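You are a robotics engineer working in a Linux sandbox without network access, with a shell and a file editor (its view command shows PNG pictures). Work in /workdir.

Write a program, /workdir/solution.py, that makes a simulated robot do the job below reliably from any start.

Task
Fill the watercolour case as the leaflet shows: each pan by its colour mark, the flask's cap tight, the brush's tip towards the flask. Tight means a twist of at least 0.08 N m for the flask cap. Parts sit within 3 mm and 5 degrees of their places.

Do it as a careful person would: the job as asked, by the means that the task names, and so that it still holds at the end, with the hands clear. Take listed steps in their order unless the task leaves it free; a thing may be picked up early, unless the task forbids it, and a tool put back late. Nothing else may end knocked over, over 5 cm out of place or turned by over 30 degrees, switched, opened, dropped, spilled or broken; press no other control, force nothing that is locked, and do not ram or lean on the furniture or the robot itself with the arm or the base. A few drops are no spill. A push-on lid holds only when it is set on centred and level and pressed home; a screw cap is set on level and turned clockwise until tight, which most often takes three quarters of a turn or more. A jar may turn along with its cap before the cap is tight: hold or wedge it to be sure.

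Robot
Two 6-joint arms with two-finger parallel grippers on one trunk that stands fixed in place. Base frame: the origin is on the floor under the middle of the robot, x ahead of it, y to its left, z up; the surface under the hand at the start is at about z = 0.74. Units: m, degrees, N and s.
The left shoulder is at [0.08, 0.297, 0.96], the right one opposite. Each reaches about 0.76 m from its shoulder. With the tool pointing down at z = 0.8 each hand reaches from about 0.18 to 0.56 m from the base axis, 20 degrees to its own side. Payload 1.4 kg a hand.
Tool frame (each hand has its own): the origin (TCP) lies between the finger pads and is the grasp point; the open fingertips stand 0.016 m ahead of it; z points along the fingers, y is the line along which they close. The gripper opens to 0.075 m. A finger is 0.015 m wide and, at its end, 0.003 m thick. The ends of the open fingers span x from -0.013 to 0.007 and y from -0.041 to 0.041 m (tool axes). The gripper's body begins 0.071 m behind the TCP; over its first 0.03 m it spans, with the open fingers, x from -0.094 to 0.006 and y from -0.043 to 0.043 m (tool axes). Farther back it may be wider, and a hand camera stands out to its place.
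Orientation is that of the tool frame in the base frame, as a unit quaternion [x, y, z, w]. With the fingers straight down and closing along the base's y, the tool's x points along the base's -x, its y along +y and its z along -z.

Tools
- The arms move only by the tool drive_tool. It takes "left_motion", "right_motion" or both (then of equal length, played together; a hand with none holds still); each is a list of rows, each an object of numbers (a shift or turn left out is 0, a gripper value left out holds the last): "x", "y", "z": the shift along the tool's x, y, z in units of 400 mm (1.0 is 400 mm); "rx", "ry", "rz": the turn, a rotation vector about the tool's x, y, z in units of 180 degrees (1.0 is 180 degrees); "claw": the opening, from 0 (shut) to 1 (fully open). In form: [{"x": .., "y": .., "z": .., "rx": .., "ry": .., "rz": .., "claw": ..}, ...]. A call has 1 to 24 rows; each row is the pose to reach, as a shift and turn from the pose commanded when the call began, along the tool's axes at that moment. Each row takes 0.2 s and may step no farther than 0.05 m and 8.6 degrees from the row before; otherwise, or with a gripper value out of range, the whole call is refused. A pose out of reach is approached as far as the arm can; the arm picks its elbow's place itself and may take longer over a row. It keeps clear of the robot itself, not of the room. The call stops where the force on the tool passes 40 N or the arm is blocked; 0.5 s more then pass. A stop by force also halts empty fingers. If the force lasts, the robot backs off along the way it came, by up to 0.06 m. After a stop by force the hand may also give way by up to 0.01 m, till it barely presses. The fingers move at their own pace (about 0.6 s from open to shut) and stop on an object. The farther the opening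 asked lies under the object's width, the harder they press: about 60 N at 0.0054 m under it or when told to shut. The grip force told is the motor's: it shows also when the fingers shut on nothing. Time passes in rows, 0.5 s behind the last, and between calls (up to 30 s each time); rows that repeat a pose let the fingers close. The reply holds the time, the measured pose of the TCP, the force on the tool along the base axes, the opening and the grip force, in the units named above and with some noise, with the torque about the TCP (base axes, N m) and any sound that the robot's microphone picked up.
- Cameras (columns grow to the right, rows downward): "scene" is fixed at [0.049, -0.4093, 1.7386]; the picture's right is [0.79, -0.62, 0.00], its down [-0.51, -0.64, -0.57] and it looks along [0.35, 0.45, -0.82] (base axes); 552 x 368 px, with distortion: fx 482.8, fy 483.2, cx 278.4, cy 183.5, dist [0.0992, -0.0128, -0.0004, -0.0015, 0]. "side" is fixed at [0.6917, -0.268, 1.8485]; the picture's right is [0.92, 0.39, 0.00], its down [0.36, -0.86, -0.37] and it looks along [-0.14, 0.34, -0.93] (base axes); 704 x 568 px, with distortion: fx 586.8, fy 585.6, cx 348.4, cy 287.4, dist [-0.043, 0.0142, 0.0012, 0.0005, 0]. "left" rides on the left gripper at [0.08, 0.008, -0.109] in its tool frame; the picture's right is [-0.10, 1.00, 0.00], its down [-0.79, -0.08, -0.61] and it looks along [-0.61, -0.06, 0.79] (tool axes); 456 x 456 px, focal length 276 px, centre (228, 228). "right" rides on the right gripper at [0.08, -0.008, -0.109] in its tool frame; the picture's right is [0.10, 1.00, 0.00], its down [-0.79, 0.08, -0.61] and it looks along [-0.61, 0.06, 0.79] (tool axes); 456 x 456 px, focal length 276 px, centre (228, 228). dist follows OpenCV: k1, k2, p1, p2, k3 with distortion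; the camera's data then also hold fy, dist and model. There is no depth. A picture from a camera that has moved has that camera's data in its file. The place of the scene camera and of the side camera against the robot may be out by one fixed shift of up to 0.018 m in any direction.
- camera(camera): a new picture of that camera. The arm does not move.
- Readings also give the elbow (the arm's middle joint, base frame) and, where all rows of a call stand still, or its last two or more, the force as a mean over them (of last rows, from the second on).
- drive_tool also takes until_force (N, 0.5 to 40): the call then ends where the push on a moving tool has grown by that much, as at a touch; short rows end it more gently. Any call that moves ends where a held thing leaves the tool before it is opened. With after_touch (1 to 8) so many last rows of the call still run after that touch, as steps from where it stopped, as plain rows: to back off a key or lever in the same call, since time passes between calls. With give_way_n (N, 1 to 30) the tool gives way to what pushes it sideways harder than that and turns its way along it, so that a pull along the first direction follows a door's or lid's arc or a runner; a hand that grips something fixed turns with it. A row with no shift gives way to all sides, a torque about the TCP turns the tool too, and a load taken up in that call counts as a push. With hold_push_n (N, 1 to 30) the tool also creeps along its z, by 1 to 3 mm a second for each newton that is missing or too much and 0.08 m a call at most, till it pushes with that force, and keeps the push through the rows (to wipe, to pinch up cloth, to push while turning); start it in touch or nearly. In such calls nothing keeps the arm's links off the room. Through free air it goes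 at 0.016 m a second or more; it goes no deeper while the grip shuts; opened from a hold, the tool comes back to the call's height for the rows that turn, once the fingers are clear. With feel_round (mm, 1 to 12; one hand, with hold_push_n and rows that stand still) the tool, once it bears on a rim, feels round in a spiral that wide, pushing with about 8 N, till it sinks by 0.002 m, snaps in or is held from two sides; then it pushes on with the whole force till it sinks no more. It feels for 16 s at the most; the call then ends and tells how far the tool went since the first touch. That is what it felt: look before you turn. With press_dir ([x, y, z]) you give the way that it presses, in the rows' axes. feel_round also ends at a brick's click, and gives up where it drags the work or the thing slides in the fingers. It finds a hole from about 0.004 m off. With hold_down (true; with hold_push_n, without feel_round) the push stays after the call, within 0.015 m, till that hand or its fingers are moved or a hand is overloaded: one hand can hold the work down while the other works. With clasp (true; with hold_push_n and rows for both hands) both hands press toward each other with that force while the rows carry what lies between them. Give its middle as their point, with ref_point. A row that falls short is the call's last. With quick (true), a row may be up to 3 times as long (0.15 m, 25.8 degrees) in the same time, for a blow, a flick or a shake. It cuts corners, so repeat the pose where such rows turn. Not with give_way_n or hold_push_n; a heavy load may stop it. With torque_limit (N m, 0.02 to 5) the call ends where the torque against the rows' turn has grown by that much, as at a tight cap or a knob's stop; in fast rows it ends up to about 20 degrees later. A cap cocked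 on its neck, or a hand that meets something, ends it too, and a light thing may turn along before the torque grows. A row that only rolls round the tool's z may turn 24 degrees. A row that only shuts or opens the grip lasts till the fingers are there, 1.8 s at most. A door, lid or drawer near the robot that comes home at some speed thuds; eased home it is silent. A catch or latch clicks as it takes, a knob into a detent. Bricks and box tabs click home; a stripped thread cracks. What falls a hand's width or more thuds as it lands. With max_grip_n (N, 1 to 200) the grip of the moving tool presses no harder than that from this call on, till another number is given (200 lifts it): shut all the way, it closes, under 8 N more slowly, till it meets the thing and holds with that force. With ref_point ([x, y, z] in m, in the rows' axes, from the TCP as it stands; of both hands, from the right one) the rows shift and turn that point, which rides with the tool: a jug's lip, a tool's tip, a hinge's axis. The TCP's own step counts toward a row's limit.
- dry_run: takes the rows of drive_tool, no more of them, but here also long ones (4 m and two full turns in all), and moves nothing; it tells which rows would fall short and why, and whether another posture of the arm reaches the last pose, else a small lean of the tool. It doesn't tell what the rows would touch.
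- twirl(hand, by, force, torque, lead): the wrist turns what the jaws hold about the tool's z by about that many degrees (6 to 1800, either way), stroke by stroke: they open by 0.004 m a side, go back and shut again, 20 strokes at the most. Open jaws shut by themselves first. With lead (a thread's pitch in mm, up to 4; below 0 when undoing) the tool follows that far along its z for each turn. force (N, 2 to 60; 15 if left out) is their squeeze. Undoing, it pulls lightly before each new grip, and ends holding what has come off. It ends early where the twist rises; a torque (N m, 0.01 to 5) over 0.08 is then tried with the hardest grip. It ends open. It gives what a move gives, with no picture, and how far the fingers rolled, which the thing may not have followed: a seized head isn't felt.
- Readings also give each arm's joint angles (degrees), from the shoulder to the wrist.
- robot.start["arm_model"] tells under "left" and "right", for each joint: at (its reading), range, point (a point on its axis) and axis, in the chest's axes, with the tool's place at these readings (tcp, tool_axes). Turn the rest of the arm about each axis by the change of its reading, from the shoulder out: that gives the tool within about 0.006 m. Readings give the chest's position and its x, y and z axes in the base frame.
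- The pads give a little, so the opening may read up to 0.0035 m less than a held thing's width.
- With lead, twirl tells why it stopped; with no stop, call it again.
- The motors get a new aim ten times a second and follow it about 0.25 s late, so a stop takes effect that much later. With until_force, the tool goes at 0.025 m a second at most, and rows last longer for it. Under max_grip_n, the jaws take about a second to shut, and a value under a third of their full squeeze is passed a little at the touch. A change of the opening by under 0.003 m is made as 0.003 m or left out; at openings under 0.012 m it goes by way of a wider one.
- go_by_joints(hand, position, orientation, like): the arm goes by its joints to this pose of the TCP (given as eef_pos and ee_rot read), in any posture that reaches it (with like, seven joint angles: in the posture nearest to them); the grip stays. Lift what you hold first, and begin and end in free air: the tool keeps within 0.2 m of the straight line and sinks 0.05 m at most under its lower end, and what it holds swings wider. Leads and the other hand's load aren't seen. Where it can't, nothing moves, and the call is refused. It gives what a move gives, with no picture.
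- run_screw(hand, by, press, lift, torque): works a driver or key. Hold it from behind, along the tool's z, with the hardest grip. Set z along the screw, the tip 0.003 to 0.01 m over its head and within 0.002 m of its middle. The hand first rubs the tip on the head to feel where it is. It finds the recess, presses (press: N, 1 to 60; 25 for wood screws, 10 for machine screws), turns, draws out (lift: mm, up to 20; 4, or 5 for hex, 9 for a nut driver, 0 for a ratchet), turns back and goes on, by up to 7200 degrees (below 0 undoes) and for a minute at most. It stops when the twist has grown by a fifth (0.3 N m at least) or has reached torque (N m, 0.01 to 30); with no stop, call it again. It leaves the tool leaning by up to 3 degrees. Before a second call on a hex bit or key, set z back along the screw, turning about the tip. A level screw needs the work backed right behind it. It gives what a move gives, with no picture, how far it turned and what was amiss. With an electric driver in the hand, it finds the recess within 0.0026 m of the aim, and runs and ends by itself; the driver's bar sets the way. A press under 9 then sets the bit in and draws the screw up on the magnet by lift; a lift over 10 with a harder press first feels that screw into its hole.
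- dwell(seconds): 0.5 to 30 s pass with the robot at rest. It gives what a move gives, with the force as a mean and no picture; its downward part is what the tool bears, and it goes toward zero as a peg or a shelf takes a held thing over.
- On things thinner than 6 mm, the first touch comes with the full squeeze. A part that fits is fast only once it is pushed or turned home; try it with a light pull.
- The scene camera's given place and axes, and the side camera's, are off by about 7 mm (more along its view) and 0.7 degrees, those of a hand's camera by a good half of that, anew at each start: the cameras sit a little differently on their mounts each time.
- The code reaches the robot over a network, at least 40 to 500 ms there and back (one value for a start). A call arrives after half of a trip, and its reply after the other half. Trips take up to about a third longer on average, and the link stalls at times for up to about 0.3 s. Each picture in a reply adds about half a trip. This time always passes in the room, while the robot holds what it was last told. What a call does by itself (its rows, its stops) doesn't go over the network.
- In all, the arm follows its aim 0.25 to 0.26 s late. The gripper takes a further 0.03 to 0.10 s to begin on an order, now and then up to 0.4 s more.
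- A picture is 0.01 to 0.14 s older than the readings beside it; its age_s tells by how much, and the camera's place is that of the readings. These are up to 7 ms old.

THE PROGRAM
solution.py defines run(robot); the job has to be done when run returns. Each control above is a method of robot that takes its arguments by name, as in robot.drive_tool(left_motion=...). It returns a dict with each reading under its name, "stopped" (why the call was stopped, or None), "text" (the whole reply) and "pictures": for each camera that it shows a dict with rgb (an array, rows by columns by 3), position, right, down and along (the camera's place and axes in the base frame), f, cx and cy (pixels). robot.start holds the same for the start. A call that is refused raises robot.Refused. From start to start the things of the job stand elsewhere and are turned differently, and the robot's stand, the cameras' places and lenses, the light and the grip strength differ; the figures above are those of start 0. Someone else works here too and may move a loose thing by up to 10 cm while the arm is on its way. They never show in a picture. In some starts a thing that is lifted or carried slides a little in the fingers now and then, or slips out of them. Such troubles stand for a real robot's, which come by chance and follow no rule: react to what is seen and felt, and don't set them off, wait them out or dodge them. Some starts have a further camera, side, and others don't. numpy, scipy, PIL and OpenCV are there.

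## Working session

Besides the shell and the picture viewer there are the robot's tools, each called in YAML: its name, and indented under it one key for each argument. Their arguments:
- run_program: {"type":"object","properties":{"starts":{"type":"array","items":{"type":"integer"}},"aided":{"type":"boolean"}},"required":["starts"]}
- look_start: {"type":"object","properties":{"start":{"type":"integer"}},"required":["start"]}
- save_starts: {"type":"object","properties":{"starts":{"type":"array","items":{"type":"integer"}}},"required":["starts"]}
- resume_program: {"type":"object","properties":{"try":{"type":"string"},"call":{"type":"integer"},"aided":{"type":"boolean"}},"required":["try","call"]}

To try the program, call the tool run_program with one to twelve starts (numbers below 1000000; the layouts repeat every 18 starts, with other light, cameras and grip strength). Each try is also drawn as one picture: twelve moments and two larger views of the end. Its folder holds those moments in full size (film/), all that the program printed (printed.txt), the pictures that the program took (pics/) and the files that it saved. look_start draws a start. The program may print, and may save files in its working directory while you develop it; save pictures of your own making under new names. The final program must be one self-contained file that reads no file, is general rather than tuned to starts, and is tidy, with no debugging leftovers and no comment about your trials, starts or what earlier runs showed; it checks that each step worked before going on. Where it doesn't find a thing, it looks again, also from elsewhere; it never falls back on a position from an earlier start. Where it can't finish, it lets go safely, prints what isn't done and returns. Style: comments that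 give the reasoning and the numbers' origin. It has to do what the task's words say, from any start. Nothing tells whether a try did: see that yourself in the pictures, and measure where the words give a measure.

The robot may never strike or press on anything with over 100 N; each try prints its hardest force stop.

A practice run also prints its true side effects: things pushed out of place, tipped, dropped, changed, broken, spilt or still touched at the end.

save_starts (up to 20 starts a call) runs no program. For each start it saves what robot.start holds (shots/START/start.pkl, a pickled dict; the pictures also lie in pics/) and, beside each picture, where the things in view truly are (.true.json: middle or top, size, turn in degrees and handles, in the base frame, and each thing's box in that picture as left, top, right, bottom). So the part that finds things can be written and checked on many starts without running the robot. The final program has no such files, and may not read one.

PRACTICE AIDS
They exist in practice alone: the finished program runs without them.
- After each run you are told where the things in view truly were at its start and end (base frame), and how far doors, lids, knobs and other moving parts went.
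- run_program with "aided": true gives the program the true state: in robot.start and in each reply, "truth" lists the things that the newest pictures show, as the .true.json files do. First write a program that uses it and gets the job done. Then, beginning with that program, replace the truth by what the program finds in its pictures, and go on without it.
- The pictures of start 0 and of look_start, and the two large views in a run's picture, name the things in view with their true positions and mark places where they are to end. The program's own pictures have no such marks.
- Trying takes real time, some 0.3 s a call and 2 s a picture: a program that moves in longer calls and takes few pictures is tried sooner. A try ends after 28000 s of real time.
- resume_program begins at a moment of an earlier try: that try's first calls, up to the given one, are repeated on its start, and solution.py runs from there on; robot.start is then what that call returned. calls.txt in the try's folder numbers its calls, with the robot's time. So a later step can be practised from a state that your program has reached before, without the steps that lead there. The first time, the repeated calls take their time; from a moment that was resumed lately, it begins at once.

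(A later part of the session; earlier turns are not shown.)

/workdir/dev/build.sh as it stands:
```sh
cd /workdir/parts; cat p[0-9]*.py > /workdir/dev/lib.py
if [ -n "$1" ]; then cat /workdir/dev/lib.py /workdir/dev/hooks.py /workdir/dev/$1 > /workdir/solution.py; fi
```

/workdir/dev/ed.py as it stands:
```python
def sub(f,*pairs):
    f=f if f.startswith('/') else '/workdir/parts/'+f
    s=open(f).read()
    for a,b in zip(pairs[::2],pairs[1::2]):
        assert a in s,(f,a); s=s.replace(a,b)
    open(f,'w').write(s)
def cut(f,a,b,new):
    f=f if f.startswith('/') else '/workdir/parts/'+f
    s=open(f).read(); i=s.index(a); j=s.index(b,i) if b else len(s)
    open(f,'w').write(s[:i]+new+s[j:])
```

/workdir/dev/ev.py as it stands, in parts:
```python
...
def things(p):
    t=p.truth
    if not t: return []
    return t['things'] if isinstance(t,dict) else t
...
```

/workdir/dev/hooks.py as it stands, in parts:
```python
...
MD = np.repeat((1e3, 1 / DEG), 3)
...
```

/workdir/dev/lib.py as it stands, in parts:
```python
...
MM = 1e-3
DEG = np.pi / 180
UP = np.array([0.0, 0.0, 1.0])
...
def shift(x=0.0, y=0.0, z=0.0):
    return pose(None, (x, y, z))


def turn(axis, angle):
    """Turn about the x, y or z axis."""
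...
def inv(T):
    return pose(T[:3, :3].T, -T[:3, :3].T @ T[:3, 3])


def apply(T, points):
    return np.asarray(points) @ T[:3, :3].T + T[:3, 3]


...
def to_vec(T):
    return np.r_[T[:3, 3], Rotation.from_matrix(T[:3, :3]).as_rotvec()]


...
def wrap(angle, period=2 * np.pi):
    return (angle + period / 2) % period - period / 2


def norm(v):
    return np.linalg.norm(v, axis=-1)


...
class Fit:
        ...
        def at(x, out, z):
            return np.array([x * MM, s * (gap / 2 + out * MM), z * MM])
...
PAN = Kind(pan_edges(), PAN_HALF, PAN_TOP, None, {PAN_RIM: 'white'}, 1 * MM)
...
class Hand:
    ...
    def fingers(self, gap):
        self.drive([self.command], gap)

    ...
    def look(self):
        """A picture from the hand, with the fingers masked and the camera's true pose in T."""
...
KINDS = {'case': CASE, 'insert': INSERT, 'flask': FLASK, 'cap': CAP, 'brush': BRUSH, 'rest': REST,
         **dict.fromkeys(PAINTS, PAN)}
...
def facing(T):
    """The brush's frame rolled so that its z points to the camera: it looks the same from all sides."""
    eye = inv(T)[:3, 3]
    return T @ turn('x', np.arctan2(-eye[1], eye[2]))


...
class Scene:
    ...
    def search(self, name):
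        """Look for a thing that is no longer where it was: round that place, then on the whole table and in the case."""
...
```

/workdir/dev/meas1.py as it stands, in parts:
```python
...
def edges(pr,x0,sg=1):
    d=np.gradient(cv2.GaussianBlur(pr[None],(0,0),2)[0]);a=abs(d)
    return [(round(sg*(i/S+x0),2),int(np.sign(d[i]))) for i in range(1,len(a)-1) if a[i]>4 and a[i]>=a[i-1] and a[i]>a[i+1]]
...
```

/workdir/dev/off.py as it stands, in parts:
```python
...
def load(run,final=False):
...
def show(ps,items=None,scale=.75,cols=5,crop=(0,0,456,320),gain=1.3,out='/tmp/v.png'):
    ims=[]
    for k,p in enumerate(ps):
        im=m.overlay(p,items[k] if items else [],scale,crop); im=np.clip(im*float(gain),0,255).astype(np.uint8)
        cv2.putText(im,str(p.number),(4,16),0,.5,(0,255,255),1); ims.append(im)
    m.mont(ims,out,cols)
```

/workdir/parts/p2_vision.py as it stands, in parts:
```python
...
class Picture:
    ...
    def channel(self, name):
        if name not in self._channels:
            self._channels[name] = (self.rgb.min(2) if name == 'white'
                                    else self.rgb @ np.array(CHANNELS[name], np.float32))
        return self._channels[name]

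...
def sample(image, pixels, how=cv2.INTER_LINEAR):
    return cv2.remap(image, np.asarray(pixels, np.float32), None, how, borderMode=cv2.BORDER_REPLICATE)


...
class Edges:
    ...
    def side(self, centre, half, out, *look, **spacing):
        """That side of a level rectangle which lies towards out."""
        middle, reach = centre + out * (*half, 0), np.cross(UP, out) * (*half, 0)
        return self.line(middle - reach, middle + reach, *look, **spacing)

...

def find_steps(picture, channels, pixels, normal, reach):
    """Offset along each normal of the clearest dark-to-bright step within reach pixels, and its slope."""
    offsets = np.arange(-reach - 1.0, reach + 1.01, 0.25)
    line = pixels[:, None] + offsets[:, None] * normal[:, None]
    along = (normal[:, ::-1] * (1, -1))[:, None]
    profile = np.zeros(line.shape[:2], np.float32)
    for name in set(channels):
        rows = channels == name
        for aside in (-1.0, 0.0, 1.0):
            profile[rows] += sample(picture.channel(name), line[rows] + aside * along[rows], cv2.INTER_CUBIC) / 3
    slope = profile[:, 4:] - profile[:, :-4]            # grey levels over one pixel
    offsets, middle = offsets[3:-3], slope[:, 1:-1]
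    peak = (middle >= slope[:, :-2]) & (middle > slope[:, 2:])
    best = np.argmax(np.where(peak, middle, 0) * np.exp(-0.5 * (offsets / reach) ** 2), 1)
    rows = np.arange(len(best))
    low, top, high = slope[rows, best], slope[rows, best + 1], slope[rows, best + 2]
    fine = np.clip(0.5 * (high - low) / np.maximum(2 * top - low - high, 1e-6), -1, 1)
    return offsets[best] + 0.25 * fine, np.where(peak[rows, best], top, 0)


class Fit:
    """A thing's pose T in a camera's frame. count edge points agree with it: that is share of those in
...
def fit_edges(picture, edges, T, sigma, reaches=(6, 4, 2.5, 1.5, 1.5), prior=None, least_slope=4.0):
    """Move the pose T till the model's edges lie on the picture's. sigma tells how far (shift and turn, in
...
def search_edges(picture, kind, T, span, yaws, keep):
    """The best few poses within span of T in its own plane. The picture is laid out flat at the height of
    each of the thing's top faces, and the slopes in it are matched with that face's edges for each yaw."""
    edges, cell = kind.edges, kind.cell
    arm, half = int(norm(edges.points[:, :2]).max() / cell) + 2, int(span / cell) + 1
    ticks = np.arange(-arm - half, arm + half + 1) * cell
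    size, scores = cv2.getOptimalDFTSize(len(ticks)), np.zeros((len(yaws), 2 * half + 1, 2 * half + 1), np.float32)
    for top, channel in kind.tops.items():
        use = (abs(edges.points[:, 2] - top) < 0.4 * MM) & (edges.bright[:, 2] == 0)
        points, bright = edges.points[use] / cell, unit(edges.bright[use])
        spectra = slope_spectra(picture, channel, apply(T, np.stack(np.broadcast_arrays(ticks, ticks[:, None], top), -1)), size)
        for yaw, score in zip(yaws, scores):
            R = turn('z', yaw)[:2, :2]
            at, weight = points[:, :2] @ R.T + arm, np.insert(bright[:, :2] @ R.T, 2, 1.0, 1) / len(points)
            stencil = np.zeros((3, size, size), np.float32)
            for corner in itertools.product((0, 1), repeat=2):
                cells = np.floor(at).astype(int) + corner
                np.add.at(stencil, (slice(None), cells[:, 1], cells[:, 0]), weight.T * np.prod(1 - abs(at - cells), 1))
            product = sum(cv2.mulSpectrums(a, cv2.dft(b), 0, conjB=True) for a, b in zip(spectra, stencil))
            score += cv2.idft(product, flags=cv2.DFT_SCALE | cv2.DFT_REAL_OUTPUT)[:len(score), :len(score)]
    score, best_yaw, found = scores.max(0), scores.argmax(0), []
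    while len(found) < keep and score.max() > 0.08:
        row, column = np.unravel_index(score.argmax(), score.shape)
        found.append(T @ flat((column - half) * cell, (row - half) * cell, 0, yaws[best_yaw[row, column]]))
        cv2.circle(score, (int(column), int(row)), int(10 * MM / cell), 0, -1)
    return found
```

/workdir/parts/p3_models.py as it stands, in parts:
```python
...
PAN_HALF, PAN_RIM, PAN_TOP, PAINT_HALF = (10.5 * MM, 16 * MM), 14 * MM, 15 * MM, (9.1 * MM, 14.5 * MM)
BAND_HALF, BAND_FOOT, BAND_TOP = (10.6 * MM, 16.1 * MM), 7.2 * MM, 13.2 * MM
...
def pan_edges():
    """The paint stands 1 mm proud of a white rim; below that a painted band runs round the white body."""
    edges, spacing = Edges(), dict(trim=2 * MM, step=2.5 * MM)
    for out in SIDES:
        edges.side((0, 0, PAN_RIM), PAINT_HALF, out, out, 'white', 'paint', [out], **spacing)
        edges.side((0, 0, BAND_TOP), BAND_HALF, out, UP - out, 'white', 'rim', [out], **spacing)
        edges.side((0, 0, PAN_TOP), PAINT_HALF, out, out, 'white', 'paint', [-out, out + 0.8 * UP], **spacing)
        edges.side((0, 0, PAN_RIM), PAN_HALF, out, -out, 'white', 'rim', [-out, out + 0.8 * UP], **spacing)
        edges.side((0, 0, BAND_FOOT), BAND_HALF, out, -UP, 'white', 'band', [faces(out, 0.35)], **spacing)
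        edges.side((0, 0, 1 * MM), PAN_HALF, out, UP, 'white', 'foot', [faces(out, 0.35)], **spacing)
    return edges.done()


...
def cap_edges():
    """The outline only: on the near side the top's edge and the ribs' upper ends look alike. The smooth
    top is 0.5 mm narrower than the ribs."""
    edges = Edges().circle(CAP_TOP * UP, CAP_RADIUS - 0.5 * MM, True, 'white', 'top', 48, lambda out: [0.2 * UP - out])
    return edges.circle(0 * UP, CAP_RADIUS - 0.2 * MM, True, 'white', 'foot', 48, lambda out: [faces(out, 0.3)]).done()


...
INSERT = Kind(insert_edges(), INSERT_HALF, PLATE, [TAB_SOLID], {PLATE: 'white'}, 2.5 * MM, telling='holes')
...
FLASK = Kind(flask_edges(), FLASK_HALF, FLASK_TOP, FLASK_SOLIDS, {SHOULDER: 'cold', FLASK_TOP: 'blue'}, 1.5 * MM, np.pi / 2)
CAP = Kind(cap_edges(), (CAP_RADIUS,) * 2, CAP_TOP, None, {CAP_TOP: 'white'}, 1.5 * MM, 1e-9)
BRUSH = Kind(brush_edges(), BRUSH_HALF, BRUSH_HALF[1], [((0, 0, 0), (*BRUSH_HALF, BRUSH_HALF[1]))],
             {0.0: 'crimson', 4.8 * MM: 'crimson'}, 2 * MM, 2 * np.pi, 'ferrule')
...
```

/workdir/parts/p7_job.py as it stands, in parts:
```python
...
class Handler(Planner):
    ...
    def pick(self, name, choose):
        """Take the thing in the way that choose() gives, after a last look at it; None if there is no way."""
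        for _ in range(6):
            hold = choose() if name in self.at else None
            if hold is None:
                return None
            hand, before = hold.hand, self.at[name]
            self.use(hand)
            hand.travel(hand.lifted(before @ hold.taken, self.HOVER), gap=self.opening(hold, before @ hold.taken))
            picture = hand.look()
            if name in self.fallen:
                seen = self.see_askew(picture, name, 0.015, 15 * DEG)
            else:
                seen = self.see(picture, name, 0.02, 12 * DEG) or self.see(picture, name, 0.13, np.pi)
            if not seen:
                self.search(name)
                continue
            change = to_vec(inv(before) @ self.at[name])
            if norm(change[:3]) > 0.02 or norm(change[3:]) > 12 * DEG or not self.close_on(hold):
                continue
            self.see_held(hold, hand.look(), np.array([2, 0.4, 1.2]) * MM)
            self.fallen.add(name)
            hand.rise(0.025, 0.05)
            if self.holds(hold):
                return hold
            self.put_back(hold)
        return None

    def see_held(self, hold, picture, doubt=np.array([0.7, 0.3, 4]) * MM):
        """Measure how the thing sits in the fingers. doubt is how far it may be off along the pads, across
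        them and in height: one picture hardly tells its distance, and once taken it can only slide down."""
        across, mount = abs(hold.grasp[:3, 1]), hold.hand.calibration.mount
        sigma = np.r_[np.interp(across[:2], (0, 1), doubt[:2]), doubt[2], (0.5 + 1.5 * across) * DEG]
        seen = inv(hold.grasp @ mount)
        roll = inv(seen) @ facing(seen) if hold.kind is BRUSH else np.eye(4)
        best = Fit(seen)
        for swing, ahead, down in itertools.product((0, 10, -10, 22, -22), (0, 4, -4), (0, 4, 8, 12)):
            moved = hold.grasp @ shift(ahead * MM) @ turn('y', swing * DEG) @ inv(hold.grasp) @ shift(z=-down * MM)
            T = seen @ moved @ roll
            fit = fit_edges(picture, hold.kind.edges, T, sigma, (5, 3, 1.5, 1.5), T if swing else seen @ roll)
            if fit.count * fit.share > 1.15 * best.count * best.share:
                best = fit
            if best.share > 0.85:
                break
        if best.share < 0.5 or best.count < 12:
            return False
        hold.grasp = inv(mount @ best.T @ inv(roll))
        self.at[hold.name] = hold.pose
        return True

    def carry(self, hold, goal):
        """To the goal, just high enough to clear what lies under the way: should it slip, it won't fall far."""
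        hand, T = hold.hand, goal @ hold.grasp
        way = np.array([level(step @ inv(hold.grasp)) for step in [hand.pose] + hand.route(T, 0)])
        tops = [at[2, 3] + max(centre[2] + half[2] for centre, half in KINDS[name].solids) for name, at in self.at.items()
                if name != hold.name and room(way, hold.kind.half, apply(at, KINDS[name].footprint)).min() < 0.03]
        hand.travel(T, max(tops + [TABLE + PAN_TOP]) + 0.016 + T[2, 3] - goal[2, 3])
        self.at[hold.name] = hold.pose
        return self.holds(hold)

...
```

resume_program:
  try: "027_start103"
  call: 396
  aided: true

```text
start 103: the program ran to its end; ended at 828 s after 108 calls; force stops 0; side effects: wc cap is still touched; picture: runs/028_start103/film.png
truly, at the start (base frame, m): watercolour case middle [0.59, -0.098, 0.752], turned 178.0 degrees; pan insert middle [0.639, 0.163, 0.751], turned -85.0 degrees; paint pan middle [0.275, -0.239, 0.747], turned 90.0 degrees; paint pan middle [0.529, 0.045, 0.747], turned -1.0 degrees; paint pan middle [0.301, 0.192, 0.747], turned 30.0 degrees; paint pan middle [0.314, -0.335, 0.747], turned 30.0 degrees; paint pan middle [0.349, -0.028, 0.747], turned -135.0 degrees; paint pan middle [0.537, -0.31, 0.747], turned 51.0 degrees; paint pan middle [0.429, -0.339, 0.747], turned -90.0 degrees; paint pan middle [0.479, 0.249, 0.747], turned 41.0 degrees; water flask middle [0.597, -0.28, 0.764], turned 146.0 degrees; wash brush middle [0.699, -0.281, 0.757], turned -75.0 degrees; flask cap middle [0.441, -0.26, 0.747], turned 115.0 degrees
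truly, at the end (base frame, m): watercolour case middle [0.381, -0.086, 0.752], turned 175.0 degrees; pan insert middle [0.409, -0.107, 0.763], turned 175.0 degrees; paint pan middle [0.461, -0.137, 0.759], turned 175.0 degrees; paint pan middle [0.425, -0.133, 0.759], turned -5.0 degrees; paint pan middle [0.389, -0.13, 0.759], turned -5.0 degrees; paint pan middle [0.353, -0.127, 0.759], turned 175.0 degrees; paint pan middle [0.465, -0.087, 0.759], turned -5.0 degrees; paint pan middle [0.429, -0.084, 0.759], turned 175.0 degrees; paint pan middle [0.393, -0.08, 0.759], turned -5.0 degrees; paint pan middle [0.358, -0.078, 0.759], turned -5.0 degrees; water flask middle [0.29, -0.107, 0.776], turned -95.0 degrees; wash brush middle [0.699, -0.281, 0.757], turned -75.0 degrees; flask cap middle [0.292, -0.108, 0.824], turned -159.0 degrees; brush rest middle [0.697, -0.273, 0.748], turned -75.0 degrees
,-87.3,-0.1,174.2)true(381,-86,0,175,t0)
 432  aim <cap right w29 lean0 c0.5 gap27.7> (88.0,30.0,-689.6,-90.0) 28.0m = True 
 437  settle right (297.1,-119.4,83.5,-100.4) 1.0m = 1.1m [-0.2  0.1 -1. ]
 442 TRIAL -1 0 20 1 2.5 ON ref 2.3 dz -5.7 [-0.1 -0.2  1. ] (array([ 3., -2., 34.]), 0, 0, 26, 10) (array([ 4.,  0., 28.]), 0, 0, 18, 11)
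 445 undo 20 (array([ 2.,  0., 35.]), 0, 0, 18, 12)
 448  see_held <cap right w29 lean0 c0.5 gap27.7> p13 = True [ 0.1 -0.2 -0.8  0.5  0.1 -0. ]
 448  see_base p13 (88.0,30.0,-689.6,-90.0) = True (382.1,-87.4,-0.1,174.2)true(381,-86,0,175,t0)
 448  aim <cap right w29 lean0 c0.5 gap27.7> (88.0,30.0,-689.6,-90.0) 28.0m = True 
 453  settle right (297.6,-97.3,82.9,89.5) 1.0m = 1.1m [-0.2 -0.2 -1.1]
 458 TRIAL 1 2 20 1 2.5 ON ref 3.1 dz -5.6 [-0.2  0.2  1.1] (array([ 2.,  5., 32.]), 1, 3, 26, 14) (array([ 2.,  0., 28.]), 0, 0, 18, 15)
 461 undo 20 (array([ 3.,  1., 34.]), 0, 0, 18, 16)
 464  see_held <cap right w29 lean0 c0.5 gap27.7> p17 = True [ 0.   0.2  2.3 -0.7 -0.  -0. ]
 464  see_base p17 (88.0,30.0,-689.6,-90.0) = True (382.2,-87.1,-0.5,174.2)true(381,-86,0,175,t0)
 464  aim <cap right w29 lean0 c0.5 gap27.7> (88.0,30.0,-689.6,-90.0) 28.0m = True 
 466  settle right (301.3,-96.6,79.0,91.9) 1.0m = 0.9m [-0.3 -0.4 -0.8]
 471 TRIAL 1 -2 20 1 2.5 ON ref -2.8 dz -2.0 [ 0.  -0.2  0.9] (array([ 4.,  2., 29.]), 0, 0, 26, 18) (array([ 3., -1., 28.]), 0, 0, 18, 19)
 474 undo 20 (array([ 2.,  1., 36.]), 0, 0, 17, 20)
 477  see_held <cap right w29 lean0 c0.5 gap27.7> p21 = True [-0.  -0.  -0.2 -0.3 -0.  -0. ]
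 477  see_base p21 (88.0,30.0,-689.6,-90.0) = True (382.2,-87.2,-0.3,174.2)true(381,-86,0,175,t0)
 477  aim <cap right w29 lean0 c0.5 gap27.7> (88.0,30.0,-689.6,-90.0) 28.0m = True 
 482  settle right (299.0,-119.9,81.8,-101.8) 1.0m = 1.1m [-0.5 -0.2 -1. ]
 487 TRIAL -1 2 20 1 2.5 ON ref -0.4 dz -3.5 [ 0.2 -0.6  0.9] (array([ 8., -4., 32.]), 0, 0, 26, 22) (array([ 6., -1., 29.]), 0, 0, 17, 23)
 490 undo 20 (array([ 3.,  0., 36.]), 0, 0, 17, 24)
 493  see_held <cap right w29 lean0 c0.5 gap27.7> p25 = True [ 0.  -0.2 -1.   0.4  0.  -0. ]
 493  see_base p25 (88.0,30.0,-689.6,-90.0) = True (382.0,-87.0,-0.4,174.1)true(381,-86,0,175,t0)
 493  aim <cap right w29 lean0 c0.5 gap27.7> (88.0,30.0,-689.6,-90.0) 28.0m = True 
 498  settle right (295.0,-118.8,83.7,-100.6) 1.0m = 1.7m [-1.3 -0.5 -0.9]
 503 TRIAL -1 -2 20 1 2.5 off ref 2.6 dz -0.2 [ 1.  -0.9  1. ] (array([-2., -6., 34.]), 1, 3, 26, 26) (array([ 0., -2., 34.]), 0, 0, 18, 27)
```

```bash
cd /workdir; cut -c1-200 runs/028*/printed.txt | head -30; cd dev; python3 - <<'E'
from off import *
ps,_=load('028')
show(ps[1:10],None,scale=1.6,cols=5,crop=(140,110,330,290),gain=1.0)
E
```

```text
 396 > pick cap 
 400   see p0 cap 20.0m 209.4m = True (444.4,-260.2,0.6,-1.4)true(441,-260,0,115,t0)
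 404   settle right (444.4,-260.2,20.1,0.0) = 0.9m [-0.3  0.2 -0.8]
 405   close_on <cap right w29 lean0 c0.5 gap27.7> = True 
 406   see_held <cap right w29 lean0 c0.5 gap27.7> p1 [0. 0. 0.] = True [-0.   0.2  0.1  0.5  0.   0. ]
 407 < pick = <cap right w29 lean0 c0.5 gap27.7> 
 408  carry <cap right w29 lean0 c0.5 gap27.7> (294.0,-107.8,77.4,84.5) = True 
 409  see_held <cap right w29 lean0 c0.5 gap27.7> p2 = True [ 0.1 -3.  -2.8 -8.3  0.1  0. ]
 409  see_base p2 (88.0,30.0,-689.6,-90.0) = True (383.0,-85.0,-0.8,174.7)true(381,-86,0,175,t0)
 411  see_held <cap right w29 lean0 c0.5 gap27.7> p3 = True [ 0.2  1.4 -0.1 11.6  0.  -0. ]
 411  see_base p3 (88.0,30.0,-689.6,-90.0) = True (384.1,-85.2,-0.9,174.5)true(381,-86,0,175,t0)
 412  carry <cap right w29 lean0 c0.5 gap27.7> (293.7,-106.7,77.5,84.5) = True 
 413  see_held <cap right w29 lean0 c0.5 gap27.7> p4 = True [ 0.1 -2.5 -2.1 -8.5  0.1  0. ]
 413  see_base p4 (88.0,30.0,-689.6,-90.0) = True (383.2,-86.9,-1.1,174.4)true(381,-86,0,175,t0)
 415  see_held <cap right w29 lean0 c0.5 gap27.7> p5 = True [ 0.3  0.5  6.9 23.7  0.2 -0.1]
 415  see_base p5 (88.0,30.0,-689.6,-90.0) = True (383.8,-85.0,-0.9,174.6)true(381,-86,0,175,t0)
 416  carry <cap right w29 lean0 c0.5 gap27.7> (293.4,-106.7,77.5,84.6) = True 
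 416  aim <cap right w29 lean0 c0.5 gap27.7> (88.0,30.0,-689.6,-90.0) 28.0m = False 
 421  settle right (301.4,-96.2,81.1,88.7) 1.0m = 0.9m [ 0.3  0.3 -0.8]
 426 TRIAL 1 0 20 1 2.5 ON ref 3.1 dz -3.3 [-0.5  0.6  0.5] (array([ 3.,  3., 30.]), 0, 0, 27, 6) (array([ 3.,  0., 29.]), 0, 0, 19, 7)
 429 undo 20 (array([ 5.,  2., 32.]), 0, 0, 18, 8)
 432  see_held <cap right w29 lean0 c0.5 gap27.7> p9 = True [-0.1  0.1  2.  -0.9 -0.1 -0. ]
 432  see_base p9 (88.0,30.0,-689.6,-90.0) = True (382.2,-87.3,-0.1,174.2)true(381,-86,0,175,t0)
 432  aim <cap right w29 lean0 c0.5 gap27.7> (88.0,30.0,-689.6,-90.0) 28.0m = True 
 437  settle right (297.1,-119.4,83.5,-100.4) 1.0m = 1.1m [-0.2  0.1 -1. ]
 442 TRIAL -1 0 20 1 2.5 ON ref 2.3 dz -5.7 [-0.1 -0.2  1. ] (array([ 3., -2., 34.]), 0, 0, 26, 10) (array([ 4.,  0., 28.]), 0, 0, 18, 11)
 445 undo 20 (array([ 2.,  0., 35.]), 0, 0, 18, 12)
 448  see_held <cap right w29 lean0 c0.5 gap27.7> p13 = True [ 0.1 -0.2 -0.8  0.5  0.1 -0. ]
 448  see_base p13 (88.0,30.0,-689.6,-90.0) = True (382.1,-87.4,-0.1,174.2)true(381,-86,0,175,t0)
 448  aim <cap right w29 lean0 c0.5 gap27.7> (88.0,30.0,-689.6,-90.0) 28.0m = True 
```

View /tmp/v.png

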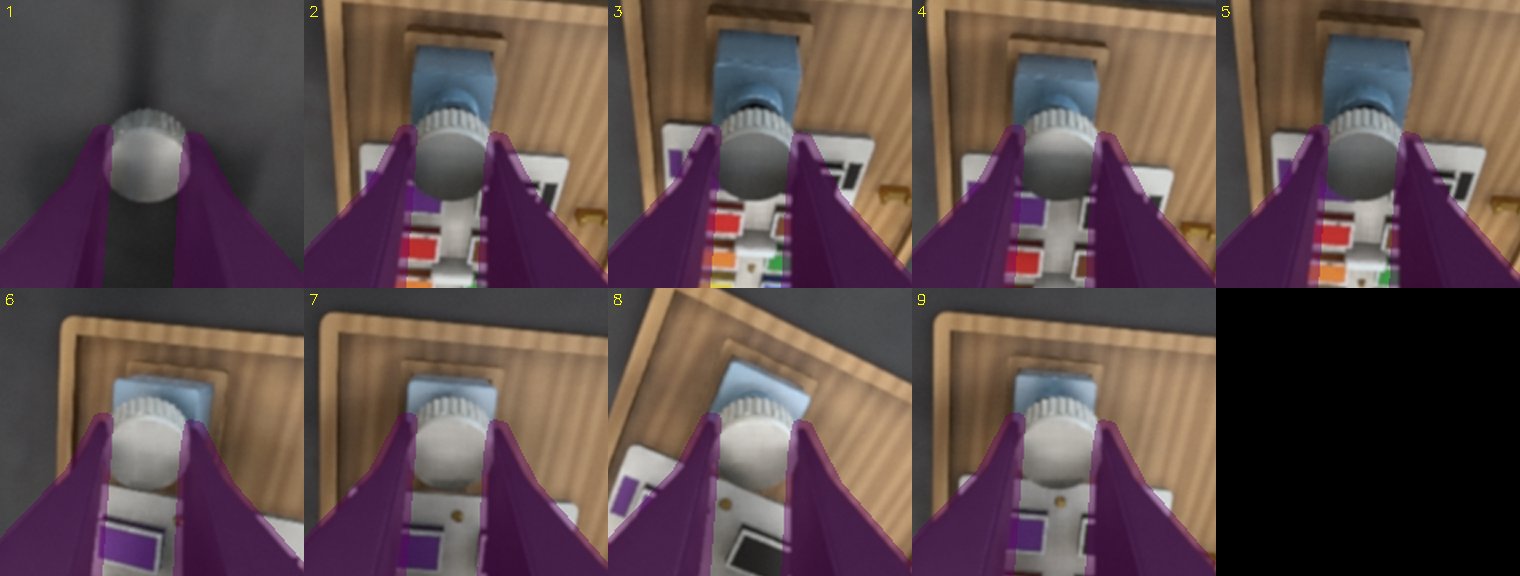

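```bash
cd /workdir; for s in 101 102 103 110; do echo == $s; grep -E "see_held" runs/027_start$s/printed.txt | sed -E 's/ +[0-9]+ +see_held <([a-z]+) (.)[a-z]+ w[0-9]+ lean([0-9]+)[^>]*> (p[0-9]+) (\[0. 0. 0.\] )?= /\1 \2\3 \4 \5/; s/\[0. 0. 0.\]/F/; s/True//; s/  +/ /g' | python3 -c "
import sys,re
for l in sys.stdin:
    v=[float(x) for x in re.findall(r'-?\d+\.\d*',l[l.index('['):])]
    if max(map(abs,v[:3]))>1.9 or max(map(abs,v[3:]))>2.5 or 'False' in l: print(l.strip(),end='; ')
"; echo; done; cd dev; python3 - <<'E'
from off import *
ps,_=load('027_start102')
sel=[ps[k] for k in (58,59,60,61,71,72)]
names=['yellow']*4+['orange']*2
show(sel,[[(PAN.edges,inv(p.T)@p.at[n],(0,255,0))] if k==0 else [] for k,(p,n) in enumerate(zip(sel,names))],scale=3,cols=3,crop=(165,150,315,270),gain=1.0)
E
```

```text
== 101
flask r15 p86 F [-2.6 0. 1.2 -0.2 1.4 0.1]; flask r15 p87 [ 1.5 0.3 7.5 0.3 -1. -0.2]; cap r0 p92 [ 0. 0.7 -2. -1.8 -0. -0. ]; 
== 102
yellow r10 p59 F [-0. -1.3 3.5 4.2 -0. 0. ]; yellow r10 p60 [ 0. -4.6 4.8 -3.6 0. -0. ]; orange l0 p72 [-0. -1.1 -2.7 0.7 0.1 0.1]; red l0 p76 [-0. 0.8 -2.1 -0.9 0. 0. ]; brown r5 p91 F [-2.1 -0. 0.8 -0.1 -0.4 0.1]; brush r22 p140 F [-3.2 -0.8 -0.6 -0. -0.4 0.2]; 
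== 103
insert l25 p50 [-0.1 -0.4 2.6 -1. 0.2 -0. ]; flask r25 p102 F False [-0. 0. 0. 0. 0. 0.]; cap r0 p112 [-0.1 -2.7 -2.4 -8. 0. 0. ]; cap r0 p113 [-0.1 1.2 -0.3 11.7 -0. -0. ]; cap r0 p114 [ 0.2 0.3 1.4 -7. 0. 0. ]; 
== 110
insert l15 p80 [-0. 0.1 2.7 0.7 0. -0. ]; brush r40 p195 F [ 3.8 -0.7 0. -0.1 -4.7 0.2]; brush r40 p196 [ 3.2 0.6 -6.8 -0. -8.3 -0.6]; brush r40 p197 [ 1.2 -0. 0.1 -0. 4.9 0.1]; 
```

View /tmp/v.png

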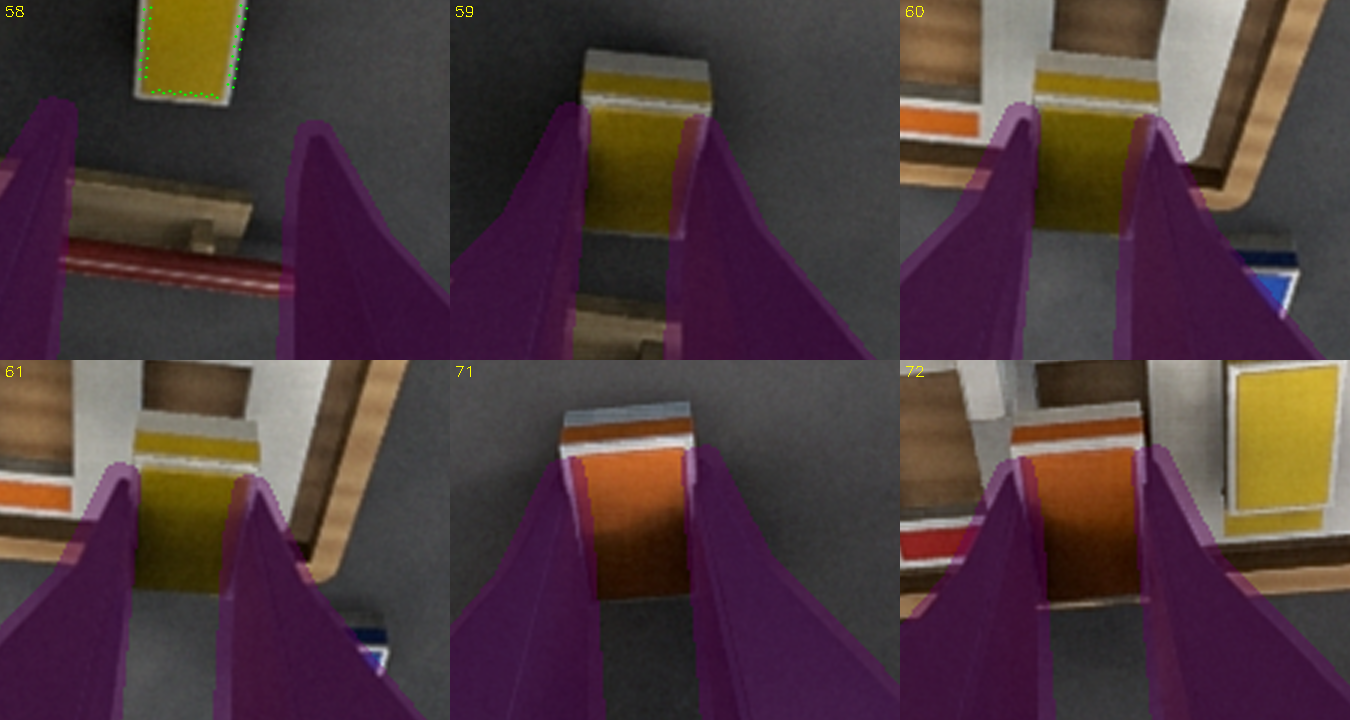

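```bash
cd /workdir/dev; python3 - <<'E'
from ed import *
cut('p2_vision.py','def find_steps','    offsets, middle','''def find_steps(picture, channels, pixels, normal, reach):
    """Offset along each normal of the clearest dark-to-bright step within reach pixels, and its slope in grey
    levels a pixel. In the channel 'any', every change of colour counts."""
    offsets = np.arange(-reach - 1.0, reach + 1.01, 0.25)
    line = pixels[:, None] + offsets[:, None] * normal[:, None]
    along = (normal[:, ::-1] * (1, -1))[:, None]
    slope = np.zeros((len(line), len(offsets) - 4), np.float32)
    for name in set(channels):
        rows, image = channels == name, picture.rgb if name == 'any' else picture.channel(name)
        profile = np.mean([sample(image, line[rows] + aside * along[rows], cv2.INTER_CUBIC) for aside in (-1, 0, 1)], 0)
        change = profile[:, 4:] - profile[:, :-4]
        slope[rows] = 0.5 * norm(change) if name == 'any' else change
''')
sub('p3_models.py',"""        edges.side((0, 0, BAND_FOOT)""","""        edges.side((0, 0, PAN_TOP), PAINT_HALF, out, out, 'any', 'paint', [-out - 0.8 * UP], **spacing)
        edges.side((0, 0, BAND_FOOT)""",
"CAP_RADIUS - 0.5 * MM, True, 'white'","CAP_RADIUS - 0.5 * MM, True, 'any'",
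"top is 0.5 mm narrower than the ribs.","top is 0.5 mm narrower than the ribs, and dark where the hand shades it.")
cut('p7_job.py','    def see_held','    def carry','''    def see_held(self, hold, picture, fresh=False):
        """Measure how the thing sits in the fingers. One picture hardly tells its distance, so it counts as
        being at the height at which it was taken, till it has plainly slid or swung."""
        across, mount = abs(hold.grasp[:3, 1]), hold.hand.calibration.mount
        seen = inv(hold.grasp @ mount)
        roll = inv(seen) @ facing(seen) if hold.kind is BRUSH else np.eye(4)

        def fit(doubt, swing=0, ahead=0, down=0):
            """doubt is how far it may be off along the pads and in height (mm), and in swing (degrees)."""
            sigma = np.r_[np.interp(across[:2], (0, 1), (doubt[0], 0.3)) * MM, doubt[1] * MM, np.interp(across, (0, 1), (0.4, doubt[2])) * DEG]
            moved = hold.grasp @ shift(ahead * MM) @ turn('y', swing * DEG) @ inv(hold.grasp) @ shift(z=-down * MM)
            T = seen @ moved @ roll
            return fit_edges(picture, hold.kind.edges, T, sigma, (5, 3, 1.5, 1.5), T if swing else seen @ roll)

        if fresh:
            best = max((fit((2, 0.7, 1), ahead=ahead) for ahead in (0, 3, -3)), key=lambda f: f.count)
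        else:
            best = still = fit_edges(picture, hold.kind.edges, seen @ roll, np.repeat((0.05 * MM, 0.05 * DEG), 3), (1.5,))
            for guess in itertools.product((0, 10, -10, 22, -22), (0, 4, -4), (0, 4, 8, 12)):
                if best.share > 0.82:
                    break
                other = fit((1, 4, 2), *guess)
                if other.share > 0.65 and other.count > max(1.3 * still.count, 1.1 * best.count):
                    best = other
        if best.share < 0.45 or best.count < 12:
            return False
        hold.grasp = inv(mount @ best.T @ inv(roll))
        self.at[hold.name] = hold.pose
        self.fit = best
        return True

''')
sub('p7_job.py',"hand.look(), np.array([2, 0.4, 1.2]) * MM)","hand.look(), fresh=True)")
E
sh build.sh; cat > t23.py <<'E'
from ev import *
import re,types
NAME={'flask':'water flask','cap':'flask cap','brush':'wash brush','insert':'pan insert'}
H={FLASK:.024,CAP:.007,PAN:.0075,INSERT:.011,BRUSH:0}
def go(r,quiet=True):
    ps,_=load(r); j=object.__new__(Job); j.at={}; out=[]
    for l in open(glob.glob(f'/workdir/runs/{r}*/printed.txt')[0]):
        mm=re.search(r'see_held <(\w+) [^>]*> p(\d+) (\[0|True|= )',l)
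        if not mm: continue
        n,p,first=mm[1],ps[int(mm[2])],mm[3]!='= '
        tool=p.T@inv(p.calibration.mount); kind=KINDS[n]
        if first:
            G=inv(p.at[n])@tool
            if kind is BRUSH: G=turn('x',np.arcsin(-G[2,1])*np.sign(G[1,1]))@G
            y=G[:3,1]*(1,1,0); 
            if kind is not CAP: G=turn('z',-wrap(np.arctan2(y[1],y[0]),np.pi/2))@G
            G=G@shift(y=inv(G)[1,3])
            hold=types.SimpleNamespace(name=n,kind=kind,grasp=G,hand=types.SimpleNamespace(calibration=p.calibration),pose=None); out.append(f'\n{n} p{p.number} lean{np.degrees(np.arccos(-tool[2,2])):.0f}:')
        old=hold.grasp; j.fit=Fit(old); ok=j.see_held(hold,p,first)
        P=tool@inv(hold.grasp); c=apply(P,(0,0,H[kind]))
        t=[x for x in things(p) if x['name']==NAME.get(n,'paint pan')]
        e=min((c-x['centre'] for x in t),key=norm)*1e3 if t else np.zeros(3)
        ch=to_vec(hold.grasp@inv(old))*MD
        out.append(f" [{j.fit.count}/{j.fit.share:.2f}"+(f" ch{ch.round(1)}".replace('  ',' ') if abs(ch).max()>(1.5 if first else .3) else '')+f" ez{e[2]:.1f}]")
    print(r,''.join(out))
for r in sys.argv[1:]: go(r)
E
python3 t23.py 027_start101 027_start102 027_start103 027_start110 028 | cut -c1-210; python3 ev.py CAP PAN
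```

```text
027_start101 
orange p33 lean0: [41/1.00 ez-1.6] [34/0.83 ez-2.1]
insert p49 lean20: [400/1.00 ez0.2] [398/0.99 ez0.6] [397/0.99 ez0.4]
yellow p54 lean5: [28/0.85 ez1.6] [28/0.85 ez1.9]
orange p58 lean15: [31/0.94 ch[ 0.  0.5 0.7 -1.5 0.  0. ] ez-1.6] [26/0.79 ez0.6]
red p62 lean10: [30/0.91 ez-0.7] [29/0.88 ez-0.3]
purple p66 lean1: [33/1.00 ez0.4] [32/0.97 ez0.2]
blue p70 lean10: [33/1.00 ez-1.1] [33/1.00 ez-0.6]
green p74 lean25: [28/0.88 ez1.1] [26/0.81 ez-0.4]
brown p78 lean1: [33/1.00 ez-0.9] [33/1.00 ez0.4]
black p82 lean1: [35/0.85 ez-2.1] [39/0.95 ez0.0]
flask p86 lean15: [46/0.94 ch[-2.5 0.4 2.  0.1 0.1 -0.1] ez0.2] [50/0.91 ch[-0.  0.  9.4 0. -2.  0.2] ez-1.4] [51/0.93 ez-1.4]
cap p91 lean1: [29/1.00 ez0.3] [29/1.00 ez-1.2]
brush p99 lean28: [29/1.00 ez1.2] [28/0.97 ez-1.2] [26/0.90 ez-0.1]
027_start102 
flask p33 lean0: [49/0.86 ch[-0.1 -0.1 1.6 -0.5 0.2 -0.1] ez0.7] [44/0.77 ez-0.2]
green p36 lean1: [39/0.97 ez-0.4] [33/0.82 ez-0.5]
insert p52 lean5: [371/1.00 ez0.9] [370/1.00 ez1.2] [371/1.00 ez0.9] [368/0.99 ez1.1] [367/0.99 ez1.8]
yellow p59 lean10: [27/0.82 ez3.4] [29/0.88 ch[ 0. -3.7 4.6 -2.5 0.1 -0.2] ez-2.0] [33/1.00 ez-2.2]
yellow p67 lean0: [35/0.83 ez2.5] [37/0.88 ez2.3]
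orange p71 lean0: [38/0.95 ez0.4] [31/0.78 ez0.3]
red p75 lean1: [37/0.93 ez-0.5] [30/0.75 ez0.7]
purple p79 lean5: [33/1.00 ez0.9] [33/1.00 ez-0.1]
blue p83 lean0: [40/1.00 ez0.7] [40/1.00 ez1.0]
green p87 lean5: [52/1.00 ez-1.0] [52/1.00 ez-0.4]
brown p91 lean5: [64/1.00 ez-0.3] [63/0.98 ez-0.5]
black p95 lean5: [33/1.00 ez-1.3] [31/0.94 ez0.7]
flask p99 lean1: [37/0.67 ez1.1] [39/0.70 ez0.4]
cap p103 lean1: [28/1.00 ez0.6] [27/0.96 ez0.0] [28/1.00 ez-0.2] [28/1.00 ez0.3]
brush p140 lean22: [46/0.98 ch[-2.4 -0.9 -0.4 -0. -0.3 0.2] ez2.1] [47/1.00 ez-0.5]
027_start103 
blue p33 lean1: [33/0.92 ez-1.0] [36/1.00 ez-1.5]
insert p49 lean25: [410/1.00 ez0.8] [404/0.98 ch[-0.1 -0.4 2.6 -1.  0.2 -0. ] ez1.2] [398/0.97 ez-0.9]
yellow p54 lean0: [34/0.81 ez0.5] [35/0.83 ez1.2]
orange p58 lean25: [48/0.92 ez-0.5] [48/0.92 ez0.6]
red p62 lean20: [36/1.00 ez-1.2] [35/0.97 ez0.1]
purple p66 lean0: [35/0.83 ez0.8] [41/0.98 ez0.4]
blue p70 lean10: [32/1.00 ez-0.4] [25/0.78 ez-0.3] [32/1.00 ch[ 0. -0.5 -0.8 1.2 0.  0.1] ez0.4] [32/1.00 ez0.3] [31/0.97 ez0.3] [32/1.00 ez0.4]
blue p78 lean10: [33/1.00 ez0.8] [32/0.97 ez-0.2]
green p82 lean10: [27/0.82 ez1.5] [28/0.85 ez1.7]
brown p86 lean0: [33/1.00 ez0.4] [33/1.00 ez0.5]
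black p90 lean5: [36/1.00 ez-1.6] [35/0.97 ez-1.6]
flask p102 lean25: [29/0.60 ch[-1.8 0.2 1.5 -0.1 1.1 -0. ] ez1.5] [44/0.94 ch[-1.2 -0.3 1.  0.2 -1.2 0.2] ez-0.9] [42/0.89 ez-0.3]
cap p107 lean0: [27/1.00 ez0.5] [26/0.96 ch[-0.1 0.4 1.3 0.4 -0.  0. ] ez-1.0] [27/1.00 ez-0.8] [26/0.96 ez-0.7] [26/0.96 ez-1.0] [22/0.81 ez-0.4] [26/0.96 ez-0.9] [27/1.00 ez-0.9] [25/0.96 ch[ 0. -0.3 -1.8 1.1
cap p124 lean10: [25/0.93 ez0.9] [24/0.89 ez0.4]
brush p152 lean30: [25/0.83 ch[-1.7 0.2 -0.6 0. -0.4 -0.1] ez2.5] [25/0.83 ez1.5]
027_start110 
orange p52 lean4: [20/1.00 ez1.0] [18/0.90 ez-0.5]
blue p55 lean0: [33/1.00 ez-1.1] [33/1.00 ez-2.1]
green p58 lean0: [33/1.00 ez-0.6] [33/1.00 ez-0.6]
insert p76 lean40: [382/1.00 ez2.7] [361/0.95 ez-0.5]
insert p79 lean15: [393/1.00 ez0.3] [394/0.99 ch[-0.  0.1 2.7 0.7 0. -0. ] ez0.5] [395/1.00 ez0.8]
yellow p84 lean1: [38/0.95 ez-0.2] [24/0.60 ez-0.8]
orange p88 lean10: [52/1.00 ch[ 0.9 -0. -2.1 -0.1 -1.6 -0.1] ez0.4] [50/0.96 ez2.5]
red p92 lean25: [51/0.98 ez1.5] [47/0.90 ez1.0]
purple p96 lean5: [33/1.00 ez-0.1] [33/1.00 ez-0.7]
blue p100 lean1: [40/1.00 ez-1.2] [33/0.82 ez-1.3]
green p104 lean0: [33/1.00 ez-0.1] [31/0.94 ez-0.7] [30/0.91 ez-0.4]
brown p109 lean10: [33/1.00 ez-0.4] [31/0.94 ez-0.6]
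black p113 lean15: [33/1.00 ez-1.1] [33/1.00 ez0.2]
brush p195 lean41: [23/0.49 ez-2.1] [44/1.00 ch[ 8.5 0.5 -5.9 0. -8.1 -0.4] ez0.3] [43/0.98 ez0.6] [44/1.00 ez0.8]
028 
cap p1 lean0: [28/1.00 ez0.5] [26/0.93 ez0.6] [27/0.96 ch[ 0.  0.6 1.6 -0.1 -0. -0. ] ez-1.9] [25/0.89 ez-0.9] [25/0.89 ez-1.1] [26/0.93 ez1.2] [27/0.96 ez-0.1] [27/0.96 ez0.2] [25/0.89 ez0.3] [26/0.93 ez-0.0]
CAP
  el 0-40 n=2 ok=1.00 share=0.99 p10=0.98 z=0.4+-0.2 yaw+-nan
  el 40-50 n=2 ok=1.00 share=0.98 p10=0.98 z=0.2+-0.2 yaw+-nan
  el 50-60 n=2 ok=1.00 share=0.87 p10=0.81 z=0.3+-0.3 yaw+-nan
  el 60-70 n=6 ok=1.00 share=0.91 p10=0.83 z=0.2+-0.2 yaw+-nan
PAN
  el 0-40 n=7 ok=1.00 share=1.00 p10=0.91 z=2.5+-2.0 yaw+-0.4
  el 40-50 n=12 ok=1.00 share=0.92 p10=0.86 z=1.1+-1.6 yaw+-0.4
  el 50-60 n=17 ok=1.00 share=0.99 p10=0.89 z=0.0+-1.1 yaw+-0.4
  el 60-70 n=29 ok=1.00 share=1.00 p10=0.97 z=0.3+-0.9 yaw+-0.4
```

```bash
cd /workdir/dev; python3 - <<'E'
from ed import *
sub('p3_models.py',"edges.side((0, 0, PAN_TOP), PAINT_HALF, out, out, 'any', 'paint',","edges.side((0, 0, PAN_RIM), PAN_HALF, out, out, 'any', 'rim',")
E
sh build.sh; python3 ev.py PAN; python3 t23.py 027_start101 027_start102 027_start103 027_start110 | grep -vE "^(cap|flask|brush|insert)" | grep -E "ch|0\.[0-7]" | grep -E "ch|/0\.[0-7]|ez-?[2-9]" | cut -c1-170
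```

```text
PAN
  el 0-40 n=7 ok=0.00 share=0.00 p10=0.00 z=nan+-nan yaw+-nan
  el 40-50 n=12 ok=0.00 share=0.00 p10=0.00 z=nan+-nan yaw+-nan
  el 50-60 n=17 ok=0.00 share=0.00 p10=0.00 z=nan+-nan yaw+-nan
  el 60-70 n=29 ok=0.00 share=0.00 p10=0.00 z=nan+-nan yaw+-nan
orange p58 lean15: [32/0.94 ch[-0.  0.5 0.8 -1.9 -0. -0. ] ez-1.7] [26/0.76 ez0.5]
blue p70 lean10: [33/0.97 ch[ 0. -0.8 1.2 1.6 0. -0. ] ez-1.4] [27/0.79 ez-0.9]
black p82 lean1: [35/0.85 ez-2.1] [39/0.95 ez0.0]
yellow p59 lean10: [30/0.88 ch[ 0. -1.2 0.4 -1.6 -0.1 0.1] ez1.7] [26/0.76 ez0.5] [26/0.76 ez0.5]
orange p71 lean0: [38/0.95 ez0.4] [31/0.78 ez0.3]
red p75 lean1: [37/0.93 ez-0.5] [30/0.75 ez0.7]
purple p79 lean5: [34/1.00 ez2.1] [27/0.79 ez1.1]
blue p70 lean10: [32/0.97 ch[-0.  0.3 0.9 -1.6 0.1 0.1] ez-0.7] [26/0.79 ez-0.6] [26/0.79 ez-0.7] [33/1.00 ch[-0. -0.3 -0.6 1.4 -0. -0. ] ez-0.2] [32/0.97 ez-0.3] [33/1.0
blue p78 lean10: [28/0.82 ez1.8] [26/0.76 ez0.8]
brown p86 lean0: [32/0.80 ez0.4] [27/0.79 ez0.6]
yellow p84 lean1: [38/0.95 ez-0.2] [24/0.60 ez-0.8]
```

```bash
cd /workdir/dev; python3 - <<'E'
from ed import *
sub('p3_models.py',"PAN_HALF, out, out, 'any', 'rim',","PAN_HALF, out, -out, 'any', 'rim',")
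sub('p2_vision.py',"& (edges.bright[:, 2] == 0)","& (edges.bright[:, 2] == 0) & (edges.parts != 'far')")
sub('p3_models.py',"-out, 'any', 'rim',","-out, 'any', 'far',")
E
sh build.sh; python3 ev.py PAN
```

```text
PAN
  el 0-40 n=7 ok=1.00 share=1.00 p10=0.91 z=1.3+-1.4 yaw+-0.3
  el 40-50 n=12 ok=1.00 share=0.98 p10=0.90 z=1.3+-0.9 yaw+-0.4
  el 50-60 n=17 ok=1.00 share=0.98 p10=0.91 z=0.4+-1.3 yaw+-0.4
  el 60-70 n=29 ok=1.00 share=1.00 p10=0.97 z=0.3+-0.9 yaw+-0.4
```

```bash
cd /workdir/dev; python3 - <<'E'
from ed import *
sub('p2_vision.py'," & (edges.parts != 'far')","")
sub('p3_models.py',"-out, 'any', 'far',","-out, 'any', 'rim',")
E
sh build.sh x10.py; python3 ev.py PAN
```

```text
PAN
  el 0-40 n=7 ok=1.00 share=1.00 p10=0.91 z=1.3+-1.4 yaw+-0.3
  el 40-50 n=12 ok=1.00 share=0.98 p10=0.90 z=1.3+-0.9 yaw+-0.4
  el 50-60 n=17 ok=1.00 share=0.98 p10=0.91 z=0.4+-1.3 yaw+-0.4
  el 60-70 n=29 ok=1.00 share=1.00 p10=0.97 z=0.3+-0.9 yaw+-0.4
```

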